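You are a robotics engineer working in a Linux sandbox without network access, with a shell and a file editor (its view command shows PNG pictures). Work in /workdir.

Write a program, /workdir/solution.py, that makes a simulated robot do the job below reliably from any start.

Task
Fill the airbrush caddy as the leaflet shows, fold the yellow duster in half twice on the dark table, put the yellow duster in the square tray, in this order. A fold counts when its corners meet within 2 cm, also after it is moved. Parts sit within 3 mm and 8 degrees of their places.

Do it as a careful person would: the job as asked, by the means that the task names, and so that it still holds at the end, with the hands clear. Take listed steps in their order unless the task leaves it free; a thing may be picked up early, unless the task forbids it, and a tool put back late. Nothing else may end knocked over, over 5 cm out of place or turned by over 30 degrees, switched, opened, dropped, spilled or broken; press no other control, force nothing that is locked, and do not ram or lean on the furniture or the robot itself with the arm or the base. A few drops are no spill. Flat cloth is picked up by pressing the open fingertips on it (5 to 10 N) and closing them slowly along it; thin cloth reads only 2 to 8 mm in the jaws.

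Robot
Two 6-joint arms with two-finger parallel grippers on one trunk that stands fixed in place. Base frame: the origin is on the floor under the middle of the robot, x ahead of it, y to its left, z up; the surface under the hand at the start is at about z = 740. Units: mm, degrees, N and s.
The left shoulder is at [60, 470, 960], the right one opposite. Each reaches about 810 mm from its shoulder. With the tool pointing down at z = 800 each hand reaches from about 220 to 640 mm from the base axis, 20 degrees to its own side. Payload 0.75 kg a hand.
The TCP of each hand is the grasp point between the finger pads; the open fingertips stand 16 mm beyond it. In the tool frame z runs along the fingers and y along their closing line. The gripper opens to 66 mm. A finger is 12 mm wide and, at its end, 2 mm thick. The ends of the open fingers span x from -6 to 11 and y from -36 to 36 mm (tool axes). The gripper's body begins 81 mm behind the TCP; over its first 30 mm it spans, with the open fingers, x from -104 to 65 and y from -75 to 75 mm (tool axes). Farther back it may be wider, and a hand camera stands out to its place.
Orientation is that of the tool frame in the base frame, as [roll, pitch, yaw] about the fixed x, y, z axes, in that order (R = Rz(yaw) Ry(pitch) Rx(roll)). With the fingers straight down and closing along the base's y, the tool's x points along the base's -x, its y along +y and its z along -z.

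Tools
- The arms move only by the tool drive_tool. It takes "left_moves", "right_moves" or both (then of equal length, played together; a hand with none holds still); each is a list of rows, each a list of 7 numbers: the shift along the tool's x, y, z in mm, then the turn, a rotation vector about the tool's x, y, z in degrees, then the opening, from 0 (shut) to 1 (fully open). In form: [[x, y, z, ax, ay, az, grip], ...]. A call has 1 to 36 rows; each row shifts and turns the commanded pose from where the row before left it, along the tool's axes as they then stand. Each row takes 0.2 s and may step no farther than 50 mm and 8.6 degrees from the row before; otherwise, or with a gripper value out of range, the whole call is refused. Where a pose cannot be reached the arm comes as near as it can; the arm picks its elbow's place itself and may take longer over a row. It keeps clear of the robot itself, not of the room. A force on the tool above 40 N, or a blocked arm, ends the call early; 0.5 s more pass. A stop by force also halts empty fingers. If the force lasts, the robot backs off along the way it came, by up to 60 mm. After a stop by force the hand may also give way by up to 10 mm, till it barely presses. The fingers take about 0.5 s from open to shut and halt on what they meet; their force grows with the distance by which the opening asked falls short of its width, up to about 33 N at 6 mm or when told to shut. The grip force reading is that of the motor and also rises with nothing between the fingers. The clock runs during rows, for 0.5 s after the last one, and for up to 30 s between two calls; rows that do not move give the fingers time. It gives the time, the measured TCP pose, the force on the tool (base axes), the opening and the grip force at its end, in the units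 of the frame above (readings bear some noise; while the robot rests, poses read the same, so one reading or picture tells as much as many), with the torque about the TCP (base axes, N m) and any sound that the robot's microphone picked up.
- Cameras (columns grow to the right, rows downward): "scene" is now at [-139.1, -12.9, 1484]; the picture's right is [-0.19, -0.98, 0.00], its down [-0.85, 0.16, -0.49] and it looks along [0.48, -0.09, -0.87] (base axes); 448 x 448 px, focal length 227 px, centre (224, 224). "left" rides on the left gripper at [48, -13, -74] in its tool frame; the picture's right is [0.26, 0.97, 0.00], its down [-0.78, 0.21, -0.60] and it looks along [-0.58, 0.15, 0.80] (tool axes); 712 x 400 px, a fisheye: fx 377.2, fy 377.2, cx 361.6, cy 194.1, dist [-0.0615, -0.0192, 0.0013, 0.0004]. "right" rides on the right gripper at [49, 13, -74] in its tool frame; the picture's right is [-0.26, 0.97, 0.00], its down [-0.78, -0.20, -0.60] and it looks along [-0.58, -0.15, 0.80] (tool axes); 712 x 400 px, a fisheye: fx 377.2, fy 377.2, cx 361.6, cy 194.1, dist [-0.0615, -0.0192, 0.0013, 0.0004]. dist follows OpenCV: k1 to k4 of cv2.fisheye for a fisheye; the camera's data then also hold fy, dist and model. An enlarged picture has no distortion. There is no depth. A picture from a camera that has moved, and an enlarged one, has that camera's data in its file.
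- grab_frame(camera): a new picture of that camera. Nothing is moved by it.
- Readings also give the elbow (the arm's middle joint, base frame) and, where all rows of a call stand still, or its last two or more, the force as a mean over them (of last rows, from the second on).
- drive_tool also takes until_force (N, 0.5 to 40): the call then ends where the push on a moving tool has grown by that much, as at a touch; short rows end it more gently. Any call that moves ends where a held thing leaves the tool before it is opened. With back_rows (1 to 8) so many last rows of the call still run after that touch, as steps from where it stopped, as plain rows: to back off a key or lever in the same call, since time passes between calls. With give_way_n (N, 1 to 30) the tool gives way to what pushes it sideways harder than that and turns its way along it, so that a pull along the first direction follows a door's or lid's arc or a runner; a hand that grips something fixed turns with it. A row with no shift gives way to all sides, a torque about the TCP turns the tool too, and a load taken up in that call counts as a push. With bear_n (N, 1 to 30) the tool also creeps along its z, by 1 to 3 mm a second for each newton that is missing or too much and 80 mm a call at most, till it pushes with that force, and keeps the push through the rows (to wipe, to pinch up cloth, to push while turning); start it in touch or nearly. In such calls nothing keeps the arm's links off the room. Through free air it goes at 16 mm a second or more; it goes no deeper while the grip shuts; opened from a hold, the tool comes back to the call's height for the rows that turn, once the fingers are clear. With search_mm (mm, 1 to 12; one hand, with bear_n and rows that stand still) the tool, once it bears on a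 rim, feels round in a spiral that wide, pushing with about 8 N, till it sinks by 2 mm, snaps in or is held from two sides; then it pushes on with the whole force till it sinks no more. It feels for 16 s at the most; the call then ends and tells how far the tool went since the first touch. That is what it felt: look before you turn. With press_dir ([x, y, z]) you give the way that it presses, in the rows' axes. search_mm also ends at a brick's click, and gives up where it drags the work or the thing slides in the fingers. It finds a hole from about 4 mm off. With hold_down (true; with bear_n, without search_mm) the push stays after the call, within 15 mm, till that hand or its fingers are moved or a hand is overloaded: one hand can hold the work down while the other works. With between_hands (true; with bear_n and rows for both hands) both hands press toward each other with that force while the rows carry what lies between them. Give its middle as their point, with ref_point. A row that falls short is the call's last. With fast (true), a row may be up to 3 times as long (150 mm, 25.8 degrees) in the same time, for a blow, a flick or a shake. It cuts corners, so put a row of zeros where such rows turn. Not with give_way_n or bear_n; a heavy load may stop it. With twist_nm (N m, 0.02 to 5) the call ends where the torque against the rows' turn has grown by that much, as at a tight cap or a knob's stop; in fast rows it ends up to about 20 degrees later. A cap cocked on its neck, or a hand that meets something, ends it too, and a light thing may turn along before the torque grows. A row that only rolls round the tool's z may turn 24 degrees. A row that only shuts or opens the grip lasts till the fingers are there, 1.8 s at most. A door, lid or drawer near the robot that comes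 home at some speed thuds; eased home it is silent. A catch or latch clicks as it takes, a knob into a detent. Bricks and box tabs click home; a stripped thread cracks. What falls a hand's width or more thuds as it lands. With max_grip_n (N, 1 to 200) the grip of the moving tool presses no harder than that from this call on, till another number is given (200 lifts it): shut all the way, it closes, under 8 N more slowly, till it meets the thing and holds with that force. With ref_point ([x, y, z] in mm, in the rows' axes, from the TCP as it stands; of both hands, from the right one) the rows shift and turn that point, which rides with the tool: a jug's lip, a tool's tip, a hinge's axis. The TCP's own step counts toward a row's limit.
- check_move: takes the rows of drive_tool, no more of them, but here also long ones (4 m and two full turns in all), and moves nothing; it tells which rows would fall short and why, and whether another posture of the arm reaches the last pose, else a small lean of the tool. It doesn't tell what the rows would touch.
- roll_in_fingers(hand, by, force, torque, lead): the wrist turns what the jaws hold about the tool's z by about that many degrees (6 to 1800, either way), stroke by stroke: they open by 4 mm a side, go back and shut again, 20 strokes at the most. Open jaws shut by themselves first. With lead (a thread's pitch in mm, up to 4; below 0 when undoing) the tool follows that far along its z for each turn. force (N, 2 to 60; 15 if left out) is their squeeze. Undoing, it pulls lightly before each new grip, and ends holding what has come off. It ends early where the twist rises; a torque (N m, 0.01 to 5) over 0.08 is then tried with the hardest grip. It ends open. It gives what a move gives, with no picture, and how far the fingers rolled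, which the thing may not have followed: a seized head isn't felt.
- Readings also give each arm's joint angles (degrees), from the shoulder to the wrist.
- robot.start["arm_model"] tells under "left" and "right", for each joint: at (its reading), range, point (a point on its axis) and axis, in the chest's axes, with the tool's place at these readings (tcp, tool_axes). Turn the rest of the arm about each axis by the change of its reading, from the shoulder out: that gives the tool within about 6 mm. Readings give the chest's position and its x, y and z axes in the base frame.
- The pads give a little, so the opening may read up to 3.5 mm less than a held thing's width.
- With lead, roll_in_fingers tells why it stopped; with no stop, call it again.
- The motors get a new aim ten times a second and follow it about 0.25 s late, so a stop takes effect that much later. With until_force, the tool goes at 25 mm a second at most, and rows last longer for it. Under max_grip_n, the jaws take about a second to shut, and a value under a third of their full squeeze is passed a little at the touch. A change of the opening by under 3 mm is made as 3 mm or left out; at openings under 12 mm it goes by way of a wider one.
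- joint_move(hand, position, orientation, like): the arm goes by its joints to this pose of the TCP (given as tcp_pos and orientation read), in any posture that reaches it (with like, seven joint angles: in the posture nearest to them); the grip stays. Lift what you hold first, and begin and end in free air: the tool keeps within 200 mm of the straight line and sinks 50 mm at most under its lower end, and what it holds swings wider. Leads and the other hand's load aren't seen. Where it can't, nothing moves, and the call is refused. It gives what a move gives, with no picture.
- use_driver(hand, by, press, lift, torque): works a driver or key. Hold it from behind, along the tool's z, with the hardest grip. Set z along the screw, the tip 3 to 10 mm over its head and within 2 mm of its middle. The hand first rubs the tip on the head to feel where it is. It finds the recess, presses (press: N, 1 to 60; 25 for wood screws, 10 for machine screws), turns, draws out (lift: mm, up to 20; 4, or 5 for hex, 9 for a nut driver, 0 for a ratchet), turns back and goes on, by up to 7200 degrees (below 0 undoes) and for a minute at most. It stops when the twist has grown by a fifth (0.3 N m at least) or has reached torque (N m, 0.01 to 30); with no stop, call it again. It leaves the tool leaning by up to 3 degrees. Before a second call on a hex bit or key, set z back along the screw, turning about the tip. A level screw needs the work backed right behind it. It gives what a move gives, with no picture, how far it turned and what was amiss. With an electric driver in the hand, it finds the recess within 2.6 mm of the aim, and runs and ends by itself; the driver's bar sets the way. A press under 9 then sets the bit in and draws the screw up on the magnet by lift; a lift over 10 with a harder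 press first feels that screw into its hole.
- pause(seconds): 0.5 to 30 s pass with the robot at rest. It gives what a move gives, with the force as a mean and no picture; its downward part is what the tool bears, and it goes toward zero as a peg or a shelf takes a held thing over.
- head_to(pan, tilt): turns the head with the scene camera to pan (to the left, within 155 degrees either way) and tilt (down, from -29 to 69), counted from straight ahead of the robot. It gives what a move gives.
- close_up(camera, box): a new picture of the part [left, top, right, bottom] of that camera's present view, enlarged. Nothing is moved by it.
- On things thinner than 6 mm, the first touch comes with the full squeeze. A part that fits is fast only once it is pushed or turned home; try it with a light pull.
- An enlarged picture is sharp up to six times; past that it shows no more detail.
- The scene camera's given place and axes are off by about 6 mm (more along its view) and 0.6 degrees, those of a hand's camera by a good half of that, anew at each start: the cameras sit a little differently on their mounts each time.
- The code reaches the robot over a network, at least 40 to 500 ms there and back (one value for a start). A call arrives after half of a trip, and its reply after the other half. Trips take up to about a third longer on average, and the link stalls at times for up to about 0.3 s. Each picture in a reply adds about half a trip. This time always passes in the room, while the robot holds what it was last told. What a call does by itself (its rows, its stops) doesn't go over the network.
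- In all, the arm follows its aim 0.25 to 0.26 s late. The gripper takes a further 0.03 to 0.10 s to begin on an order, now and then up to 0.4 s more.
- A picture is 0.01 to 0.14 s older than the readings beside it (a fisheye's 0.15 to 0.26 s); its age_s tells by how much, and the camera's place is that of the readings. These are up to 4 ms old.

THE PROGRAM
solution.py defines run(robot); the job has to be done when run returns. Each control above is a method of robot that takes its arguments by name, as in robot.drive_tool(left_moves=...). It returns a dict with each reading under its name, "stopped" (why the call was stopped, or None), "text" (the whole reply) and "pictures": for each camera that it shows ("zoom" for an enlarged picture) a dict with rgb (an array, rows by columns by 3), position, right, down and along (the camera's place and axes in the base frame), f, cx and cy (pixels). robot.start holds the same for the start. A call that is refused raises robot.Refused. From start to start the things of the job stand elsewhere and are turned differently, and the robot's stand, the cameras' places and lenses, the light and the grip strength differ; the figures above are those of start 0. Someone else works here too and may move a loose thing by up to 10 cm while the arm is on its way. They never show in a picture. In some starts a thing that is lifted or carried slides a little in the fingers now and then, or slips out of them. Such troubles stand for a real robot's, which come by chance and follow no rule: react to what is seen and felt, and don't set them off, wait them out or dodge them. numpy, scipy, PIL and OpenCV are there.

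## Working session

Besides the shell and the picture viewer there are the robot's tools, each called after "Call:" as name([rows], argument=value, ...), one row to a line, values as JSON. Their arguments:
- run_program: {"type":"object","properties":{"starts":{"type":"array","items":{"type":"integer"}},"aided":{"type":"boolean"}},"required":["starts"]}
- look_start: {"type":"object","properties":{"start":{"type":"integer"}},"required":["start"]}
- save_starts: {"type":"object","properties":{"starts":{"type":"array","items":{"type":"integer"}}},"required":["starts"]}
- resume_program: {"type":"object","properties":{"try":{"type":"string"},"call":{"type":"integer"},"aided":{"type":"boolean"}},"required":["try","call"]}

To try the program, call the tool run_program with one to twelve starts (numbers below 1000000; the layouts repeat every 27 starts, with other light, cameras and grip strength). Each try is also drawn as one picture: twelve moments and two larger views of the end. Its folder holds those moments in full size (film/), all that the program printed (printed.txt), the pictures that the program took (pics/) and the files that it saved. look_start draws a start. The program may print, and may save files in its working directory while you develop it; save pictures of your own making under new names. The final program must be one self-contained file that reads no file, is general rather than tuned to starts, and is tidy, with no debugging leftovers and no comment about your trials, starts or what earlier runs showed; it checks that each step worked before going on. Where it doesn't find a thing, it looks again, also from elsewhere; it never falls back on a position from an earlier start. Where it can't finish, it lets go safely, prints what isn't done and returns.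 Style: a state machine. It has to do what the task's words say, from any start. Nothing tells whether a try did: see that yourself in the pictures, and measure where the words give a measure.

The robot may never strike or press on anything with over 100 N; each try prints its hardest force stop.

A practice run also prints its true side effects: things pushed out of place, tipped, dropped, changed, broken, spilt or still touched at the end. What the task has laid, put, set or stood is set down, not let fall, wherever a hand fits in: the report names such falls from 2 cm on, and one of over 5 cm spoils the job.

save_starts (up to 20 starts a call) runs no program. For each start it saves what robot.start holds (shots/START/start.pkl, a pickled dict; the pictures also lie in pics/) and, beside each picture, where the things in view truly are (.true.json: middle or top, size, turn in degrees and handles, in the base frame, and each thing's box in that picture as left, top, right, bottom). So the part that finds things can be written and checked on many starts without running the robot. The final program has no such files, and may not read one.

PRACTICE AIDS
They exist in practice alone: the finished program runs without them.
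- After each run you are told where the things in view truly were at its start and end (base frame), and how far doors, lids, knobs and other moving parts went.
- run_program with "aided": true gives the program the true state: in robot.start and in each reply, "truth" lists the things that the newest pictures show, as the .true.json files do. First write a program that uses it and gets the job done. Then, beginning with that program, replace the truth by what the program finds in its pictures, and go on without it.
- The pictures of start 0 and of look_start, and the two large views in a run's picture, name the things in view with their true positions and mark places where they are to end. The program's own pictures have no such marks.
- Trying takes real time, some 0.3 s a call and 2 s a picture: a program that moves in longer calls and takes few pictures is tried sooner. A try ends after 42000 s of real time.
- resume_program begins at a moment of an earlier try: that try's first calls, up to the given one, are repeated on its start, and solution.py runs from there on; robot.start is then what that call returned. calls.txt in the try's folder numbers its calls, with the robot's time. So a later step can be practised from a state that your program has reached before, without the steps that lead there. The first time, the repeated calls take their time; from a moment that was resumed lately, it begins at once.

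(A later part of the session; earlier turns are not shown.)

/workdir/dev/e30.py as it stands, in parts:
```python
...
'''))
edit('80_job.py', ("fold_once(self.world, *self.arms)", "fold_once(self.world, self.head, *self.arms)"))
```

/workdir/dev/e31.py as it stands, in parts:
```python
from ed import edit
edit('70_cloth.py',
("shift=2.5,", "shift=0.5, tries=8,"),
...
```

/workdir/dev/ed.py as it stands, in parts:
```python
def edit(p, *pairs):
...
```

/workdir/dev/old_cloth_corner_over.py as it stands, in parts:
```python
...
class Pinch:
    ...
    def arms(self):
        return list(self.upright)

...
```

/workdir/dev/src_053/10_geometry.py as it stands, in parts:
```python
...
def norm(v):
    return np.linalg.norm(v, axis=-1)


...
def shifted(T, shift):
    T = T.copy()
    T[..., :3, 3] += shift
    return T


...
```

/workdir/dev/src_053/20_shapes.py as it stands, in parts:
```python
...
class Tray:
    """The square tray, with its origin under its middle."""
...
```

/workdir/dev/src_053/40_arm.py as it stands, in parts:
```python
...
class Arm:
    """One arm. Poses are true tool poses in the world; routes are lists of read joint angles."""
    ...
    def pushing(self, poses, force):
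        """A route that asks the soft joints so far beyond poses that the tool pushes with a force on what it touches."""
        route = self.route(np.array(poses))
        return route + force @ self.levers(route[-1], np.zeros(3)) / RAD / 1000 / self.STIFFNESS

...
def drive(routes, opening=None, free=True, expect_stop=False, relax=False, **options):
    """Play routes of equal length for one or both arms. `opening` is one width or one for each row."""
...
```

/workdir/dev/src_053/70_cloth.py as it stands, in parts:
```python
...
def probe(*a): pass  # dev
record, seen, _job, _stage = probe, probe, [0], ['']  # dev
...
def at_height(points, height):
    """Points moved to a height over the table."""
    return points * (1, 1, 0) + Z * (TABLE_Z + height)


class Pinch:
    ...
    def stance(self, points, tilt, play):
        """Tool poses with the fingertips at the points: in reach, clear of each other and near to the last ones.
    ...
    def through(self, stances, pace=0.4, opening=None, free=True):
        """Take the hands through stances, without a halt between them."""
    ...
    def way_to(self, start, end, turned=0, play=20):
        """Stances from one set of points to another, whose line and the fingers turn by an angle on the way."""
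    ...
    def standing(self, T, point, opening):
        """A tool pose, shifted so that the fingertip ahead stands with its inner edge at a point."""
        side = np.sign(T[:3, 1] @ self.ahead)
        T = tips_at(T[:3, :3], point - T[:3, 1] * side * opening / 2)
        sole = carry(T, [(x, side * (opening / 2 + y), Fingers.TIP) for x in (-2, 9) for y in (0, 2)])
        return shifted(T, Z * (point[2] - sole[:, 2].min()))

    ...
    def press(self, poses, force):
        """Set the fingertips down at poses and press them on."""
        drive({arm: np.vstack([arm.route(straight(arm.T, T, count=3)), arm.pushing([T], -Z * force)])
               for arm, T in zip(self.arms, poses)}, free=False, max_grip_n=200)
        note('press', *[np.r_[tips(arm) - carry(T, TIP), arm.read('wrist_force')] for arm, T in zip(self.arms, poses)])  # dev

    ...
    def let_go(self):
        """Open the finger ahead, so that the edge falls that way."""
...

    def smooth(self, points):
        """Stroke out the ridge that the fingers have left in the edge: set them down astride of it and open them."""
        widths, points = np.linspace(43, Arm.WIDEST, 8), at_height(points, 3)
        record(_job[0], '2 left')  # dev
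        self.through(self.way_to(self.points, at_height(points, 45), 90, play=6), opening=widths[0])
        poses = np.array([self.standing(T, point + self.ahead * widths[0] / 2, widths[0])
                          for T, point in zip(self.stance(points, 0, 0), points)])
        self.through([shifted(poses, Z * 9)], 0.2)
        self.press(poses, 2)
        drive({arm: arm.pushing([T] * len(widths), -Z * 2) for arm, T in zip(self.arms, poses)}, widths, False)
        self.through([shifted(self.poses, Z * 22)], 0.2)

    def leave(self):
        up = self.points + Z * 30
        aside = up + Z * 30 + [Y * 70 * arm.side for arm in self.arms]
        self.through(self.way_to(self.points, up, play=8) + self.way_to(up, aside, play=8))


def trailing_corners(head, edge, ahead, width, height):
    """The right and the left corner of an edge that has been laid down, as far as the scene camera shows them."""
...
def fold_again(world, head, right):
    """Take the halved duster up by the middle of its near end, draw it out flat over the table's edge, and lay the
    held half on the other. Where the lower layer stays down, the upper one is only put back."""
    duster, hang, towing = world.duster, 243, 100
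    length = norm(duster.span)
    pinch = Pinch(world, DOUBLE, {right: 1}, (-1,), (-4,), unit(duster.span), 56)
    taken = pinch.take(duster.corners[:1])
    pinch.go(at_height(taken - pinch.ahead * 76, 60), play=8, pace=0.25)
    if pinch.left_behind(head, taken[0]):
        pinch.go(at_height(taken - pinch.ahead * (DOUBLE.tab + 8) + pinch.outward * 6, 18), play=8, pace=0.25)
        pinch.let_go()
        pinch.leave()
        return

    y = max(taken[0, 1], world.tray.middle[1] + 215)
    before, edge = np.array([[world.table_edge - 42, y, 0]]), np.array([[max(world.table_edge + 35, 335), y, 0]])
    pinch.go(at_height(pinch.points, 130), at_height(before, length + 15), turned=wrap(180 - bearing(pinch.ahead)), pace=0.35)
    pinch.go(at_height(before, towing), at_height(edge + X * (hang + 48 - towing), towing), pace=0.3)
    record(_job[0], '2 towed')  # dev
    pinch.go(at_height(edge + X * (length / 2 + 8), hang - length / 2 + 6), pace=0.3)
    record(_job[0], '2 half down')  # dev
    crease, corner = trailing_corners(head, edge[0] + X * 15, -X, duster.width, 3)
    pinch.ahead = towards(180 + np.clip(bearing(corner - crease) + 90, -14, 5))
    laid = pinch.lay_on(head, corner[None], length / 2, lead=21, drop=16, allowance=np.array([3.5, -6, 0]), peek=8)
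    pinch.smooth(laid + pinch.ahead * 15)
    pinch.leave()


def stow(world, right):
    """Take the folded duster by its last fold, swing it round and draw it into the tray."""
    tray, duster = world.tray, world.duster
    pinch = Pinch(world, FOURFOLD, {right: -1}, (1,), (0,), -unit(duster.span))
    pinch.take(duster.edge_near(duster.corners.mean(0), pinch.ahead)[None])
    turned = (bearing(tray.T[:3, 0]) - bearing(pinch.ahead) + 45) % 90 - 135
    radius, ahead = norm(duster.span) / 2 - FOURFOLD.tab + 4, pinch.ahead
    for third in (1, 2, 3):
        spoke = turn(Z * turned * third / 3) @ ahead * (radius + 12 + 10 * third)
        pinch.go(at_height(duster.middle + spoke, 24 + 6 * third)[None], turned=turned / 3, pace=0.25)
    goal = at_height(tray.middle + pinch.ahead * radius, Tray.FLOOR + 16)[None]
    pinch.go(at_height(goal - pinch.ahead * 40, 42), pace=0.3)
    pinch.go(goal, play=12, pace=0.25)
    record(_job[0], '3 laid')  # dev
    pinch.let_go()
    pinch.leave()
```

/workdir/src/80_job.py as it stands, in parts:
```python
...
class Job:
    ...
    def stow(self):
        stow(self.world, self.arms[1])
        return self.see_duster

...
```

View /workdir/dev/a.png

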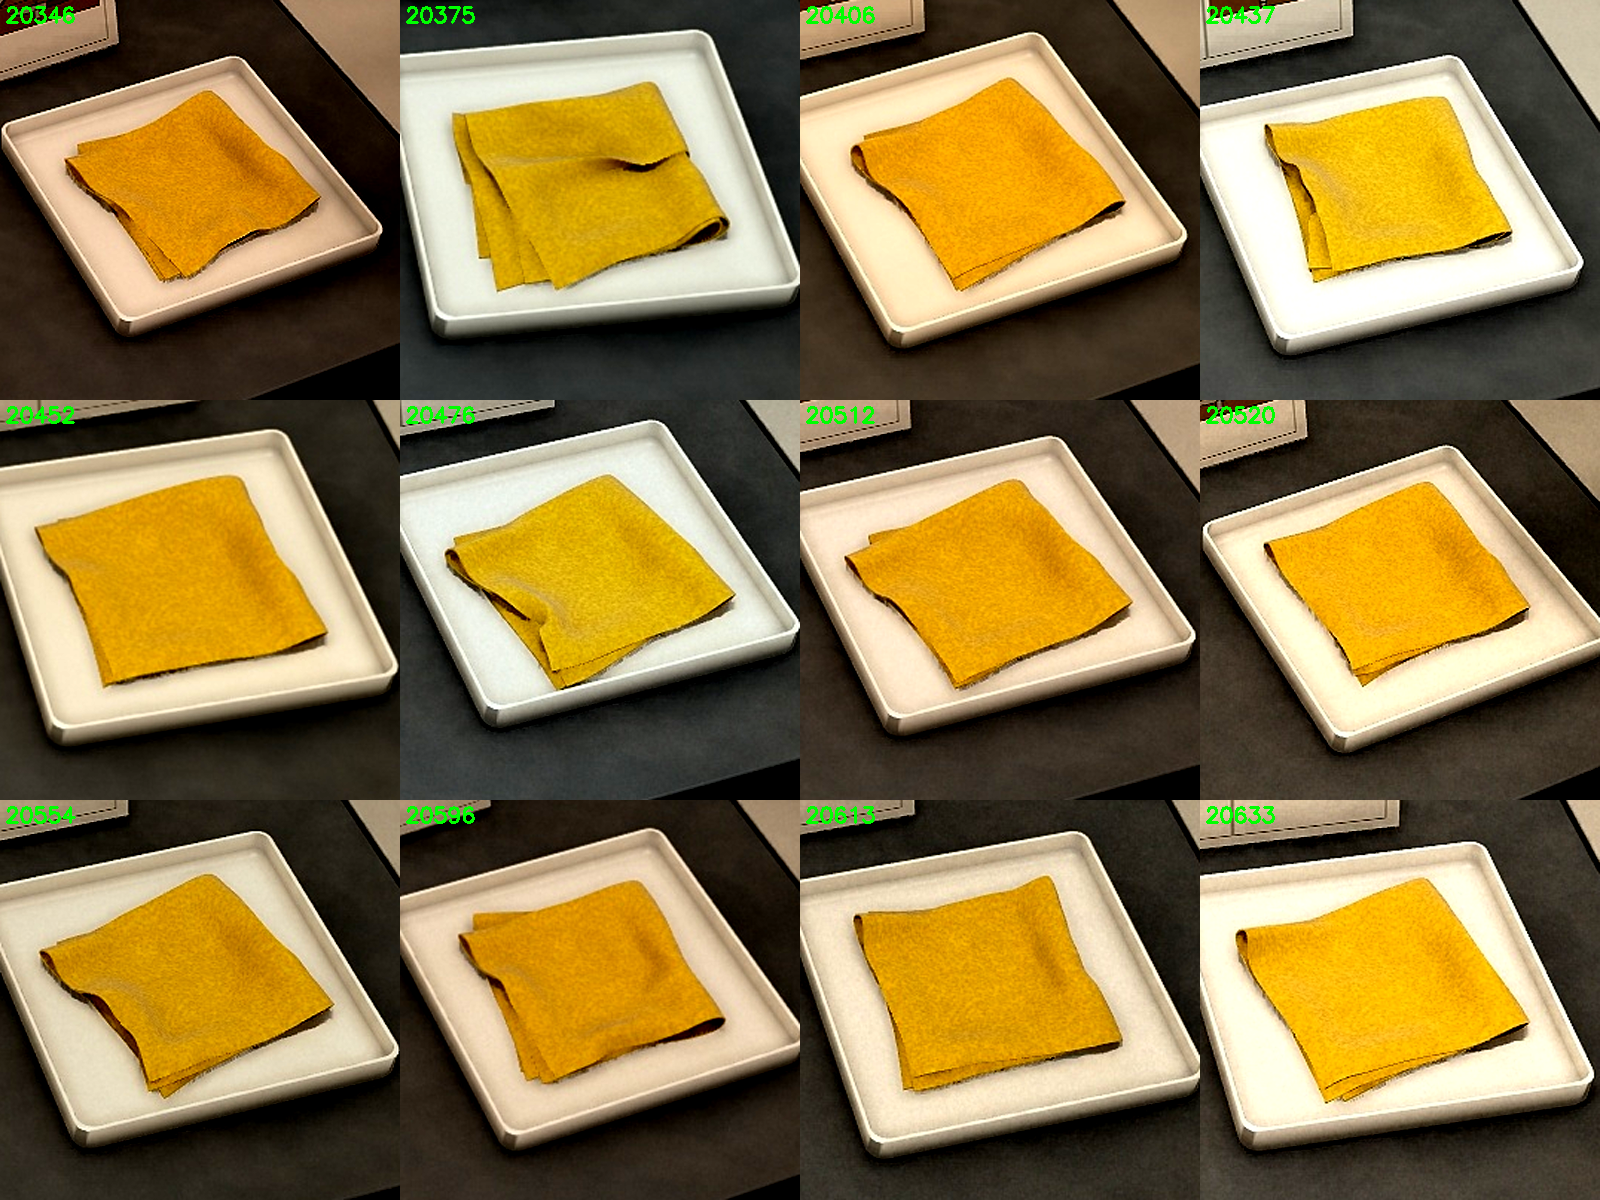

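```bash
cd /workdir/dev; python - <<'EOF'
from ed import edit
edit('70_cloth.py',
(("    def smooth(self, points):","    def leave(self):"),'''    def smooth(self, points, height, turned=0, way=0):
        """Stroke out a ridge: turn the fingers by an angle, set them down astride of it and open them.
        With `way` 1 or -1 the finger ahead or the one behind goes the whole way, and the other holds the cloth."""
        widths, points = np.linspace(43, Arm.WIDEST, 8), at_height(points, height)
        self.through(self.way_to(self.points, points + Z * 42, turned, play=6), opening=widths[0])
        poses = np.array([self.standing(T, point + self.ahead * widths[0] / 2, widths[0])
                          for T, point in zip(self.stance(points, 0, 0), points)])
        self.through([shifted(poses, Z * 9)], 0.2)
        self.press(poses, 2)
        shifts = np.outer(widths - widths[0], self.ahead) * way / 2
        drive({arm: arm.pushing([shifted(T, shift) for shift in shifts], -Z * 2) for arm, T in zip(self.arms, poses)}, widths, False)
        self.through([shifted(self.poses, Z * 22)], 0.2)

'''),
("""allowance=np.array([3.5, -6, 0]), peek=8)
    pinch.smooth(laid + pinch.ahead * 15)
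""","""allowance=np.array([2.5, -5, 0]), peek=8)
    end, side = laid + pinch.ahead * 15, laid - pinch.ahead * 17 + pinch.outward * 35
    record(_job[0], '2 left')  # dev
    pinch.smooth(end, 3, turned=90)
    record(_job[0], '2 smoothed')  # dev
    pinch.smooth(side, 3, turned=-90, way=1)
    probe('stroked', pinch.arms)  # dev
"""),
("def stow(world, right):","def stow(world, head, right):"),
("""    record(_job[0], '3 laid')  # dev
    pinch.let_go()
""","""    record(_job[0], '3 laid')  # dev
    pinch.let_go()
    end = tray.middle - pinch.ahead * norm(duster.span) / 2
    _, corner = trailing_corners(head, end, -pinch.ahead, duster.width, Tray.FLOOR + 4)
    record(_job[0], '3 left')  # dev
    pinch.smooth(corner[None] + pinch.ahead * 51 + pinch.across * 22, Tray.FLOOR + 3, way=-1)
    probe('stroked', pinch.arms)  # dev
"""))
edit('80_job.py',("stow(self.world, self.arms[1])","stow(self.world, self.head, self.arms[1])"))
EOF
python build.py util c11 v; timeout 500 python dry8.py "Pinch.left_behind=lambda *a:0; View.visible=lambda s,p,o:np.ones(len(p),bool)" 0,1,3,4,5,6,8,10,18,26 | cut -c1-60,200-330; grep -n -A32 "^def cloth_corner" ../src/*.py | cut -d- -f3-
```

```text
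3032 lines
0 (422, -174) [20,0,[10,46,-35],[-2,32,133]][24,-16,4,0] v[-
1 (472, -124) [20,4,[14,45,-45],[-6,45,138]][28,-16,4,0] v[-
3 (472, -174) [20,4,[11,53,-39],[-6,40,133]][28,-16,4,0] v[-
4 (422, -74) [20,4,[17,33,-48],[-5,46,147]][24,-16,4,0] v[-3
5 (522, -24) [20,4,[20,40,-62],[-4,60,140]][32,-20,16,4] v[-
6 (422, -24) [16,4,[14,33,-49],[-4,51,150]][20,-16,4,0] v[-3
8 (522, 26) [16,4,[17,40,-63],[-4,68,143]][24,-8,20,8] v[-34
10 (522, -124) [20,4,[14,52,-48],[-5,49,133]][28,-24,12,4] v
18 (422, 27) [16,4,[18,29,-57],[-4,58,153]][16,-4,8,4] v[-33
26 (522, -124) [20,4,[15,50,-52],[-5,53,134]][28,-24,12,4] v
../src/35_scene.py:323:def cloth_corner(view, near, outward, reach=50):
    """The duster's corner that points outward, sought round a place."""
    rim, outward = cloth_rim(view, near, reach), unit(outward)
    along = rim @ outward
    corner = rim[along > along.max() - 1].mean(0) + outward
    if abs(corner - near).max() > reach - 3 or not view.visible(corner + np.outer((2, 4), outward), []).all():
        raise Trouble("the duster's corner is not seen")
    return corner


class Cloth:
    """The duster's outline and corners as a view shows them, taken to lie at one height."""

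    def __init__(self, view, height=TABLE_Z + 1):
        rim, self.area = yellow_outline(view, (150, -800), (850, 700), height)
        if self.area < 6000:
            raise Trouble('the duster is not seen')
        self.whole = view.covers(view.project(rim), 6).all()
        self.middle = rim.mean(0)
        self.outline = rim + unit(rim - self.middle) * 0.5
        self.heading = (cv2.minAreaRect(np.float32(rim[:, :2]))[2] + 45) % 90 - 45
        self.size = np.ptp(rim @ turn(Z * self.heading), axis=0)[:2]
        # Near right, far right, far left, near left.
        self.corners = np.array([self.outline[np.argmax(self.outline @ towards(self.heading + diagonal))]
                                 for diagonal in (-135, -45, 45, 135)])
        self.span = (1, -1, -1, 1) @ self.corners / 2       # from the far edge to the near one
        self.width = norm(self.corners[3] - self.corners[0])

    @property
    def folds(self):
        """How many folds the outline's size tells of; None where it fits no number."""
        for folds, size in enumerate(((262, 262), (262, 132), (135, 135))):
            if abs(self.size - size).max() < 30 and self.area > 0.8 * self.size.prod():
```

```bash
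cd /workdir/dev; timeout 500 python dry8.py "Pinch.left_behind=lambda *a:0; View.visible=lambda s,p,o:np.ones(len(p),bool)" 0,2,9,18,21 | grep -c FAIL; grep through notes.txt | tail -22 | cut -c1-120; python - <<'EOF'
print([27*(314+i)+l for i,l in enumerate((1,2,4,5,6,8,9,10,18,21,26))], 3051+ (11-3051%27)%27)
EOF
```

```text
0
[8479, 8507, 8536, 8564, 8592, 8621, 8649, 8677, 8712, 8742, 8774] 3062grep: notes.txt: No such file or directory
```

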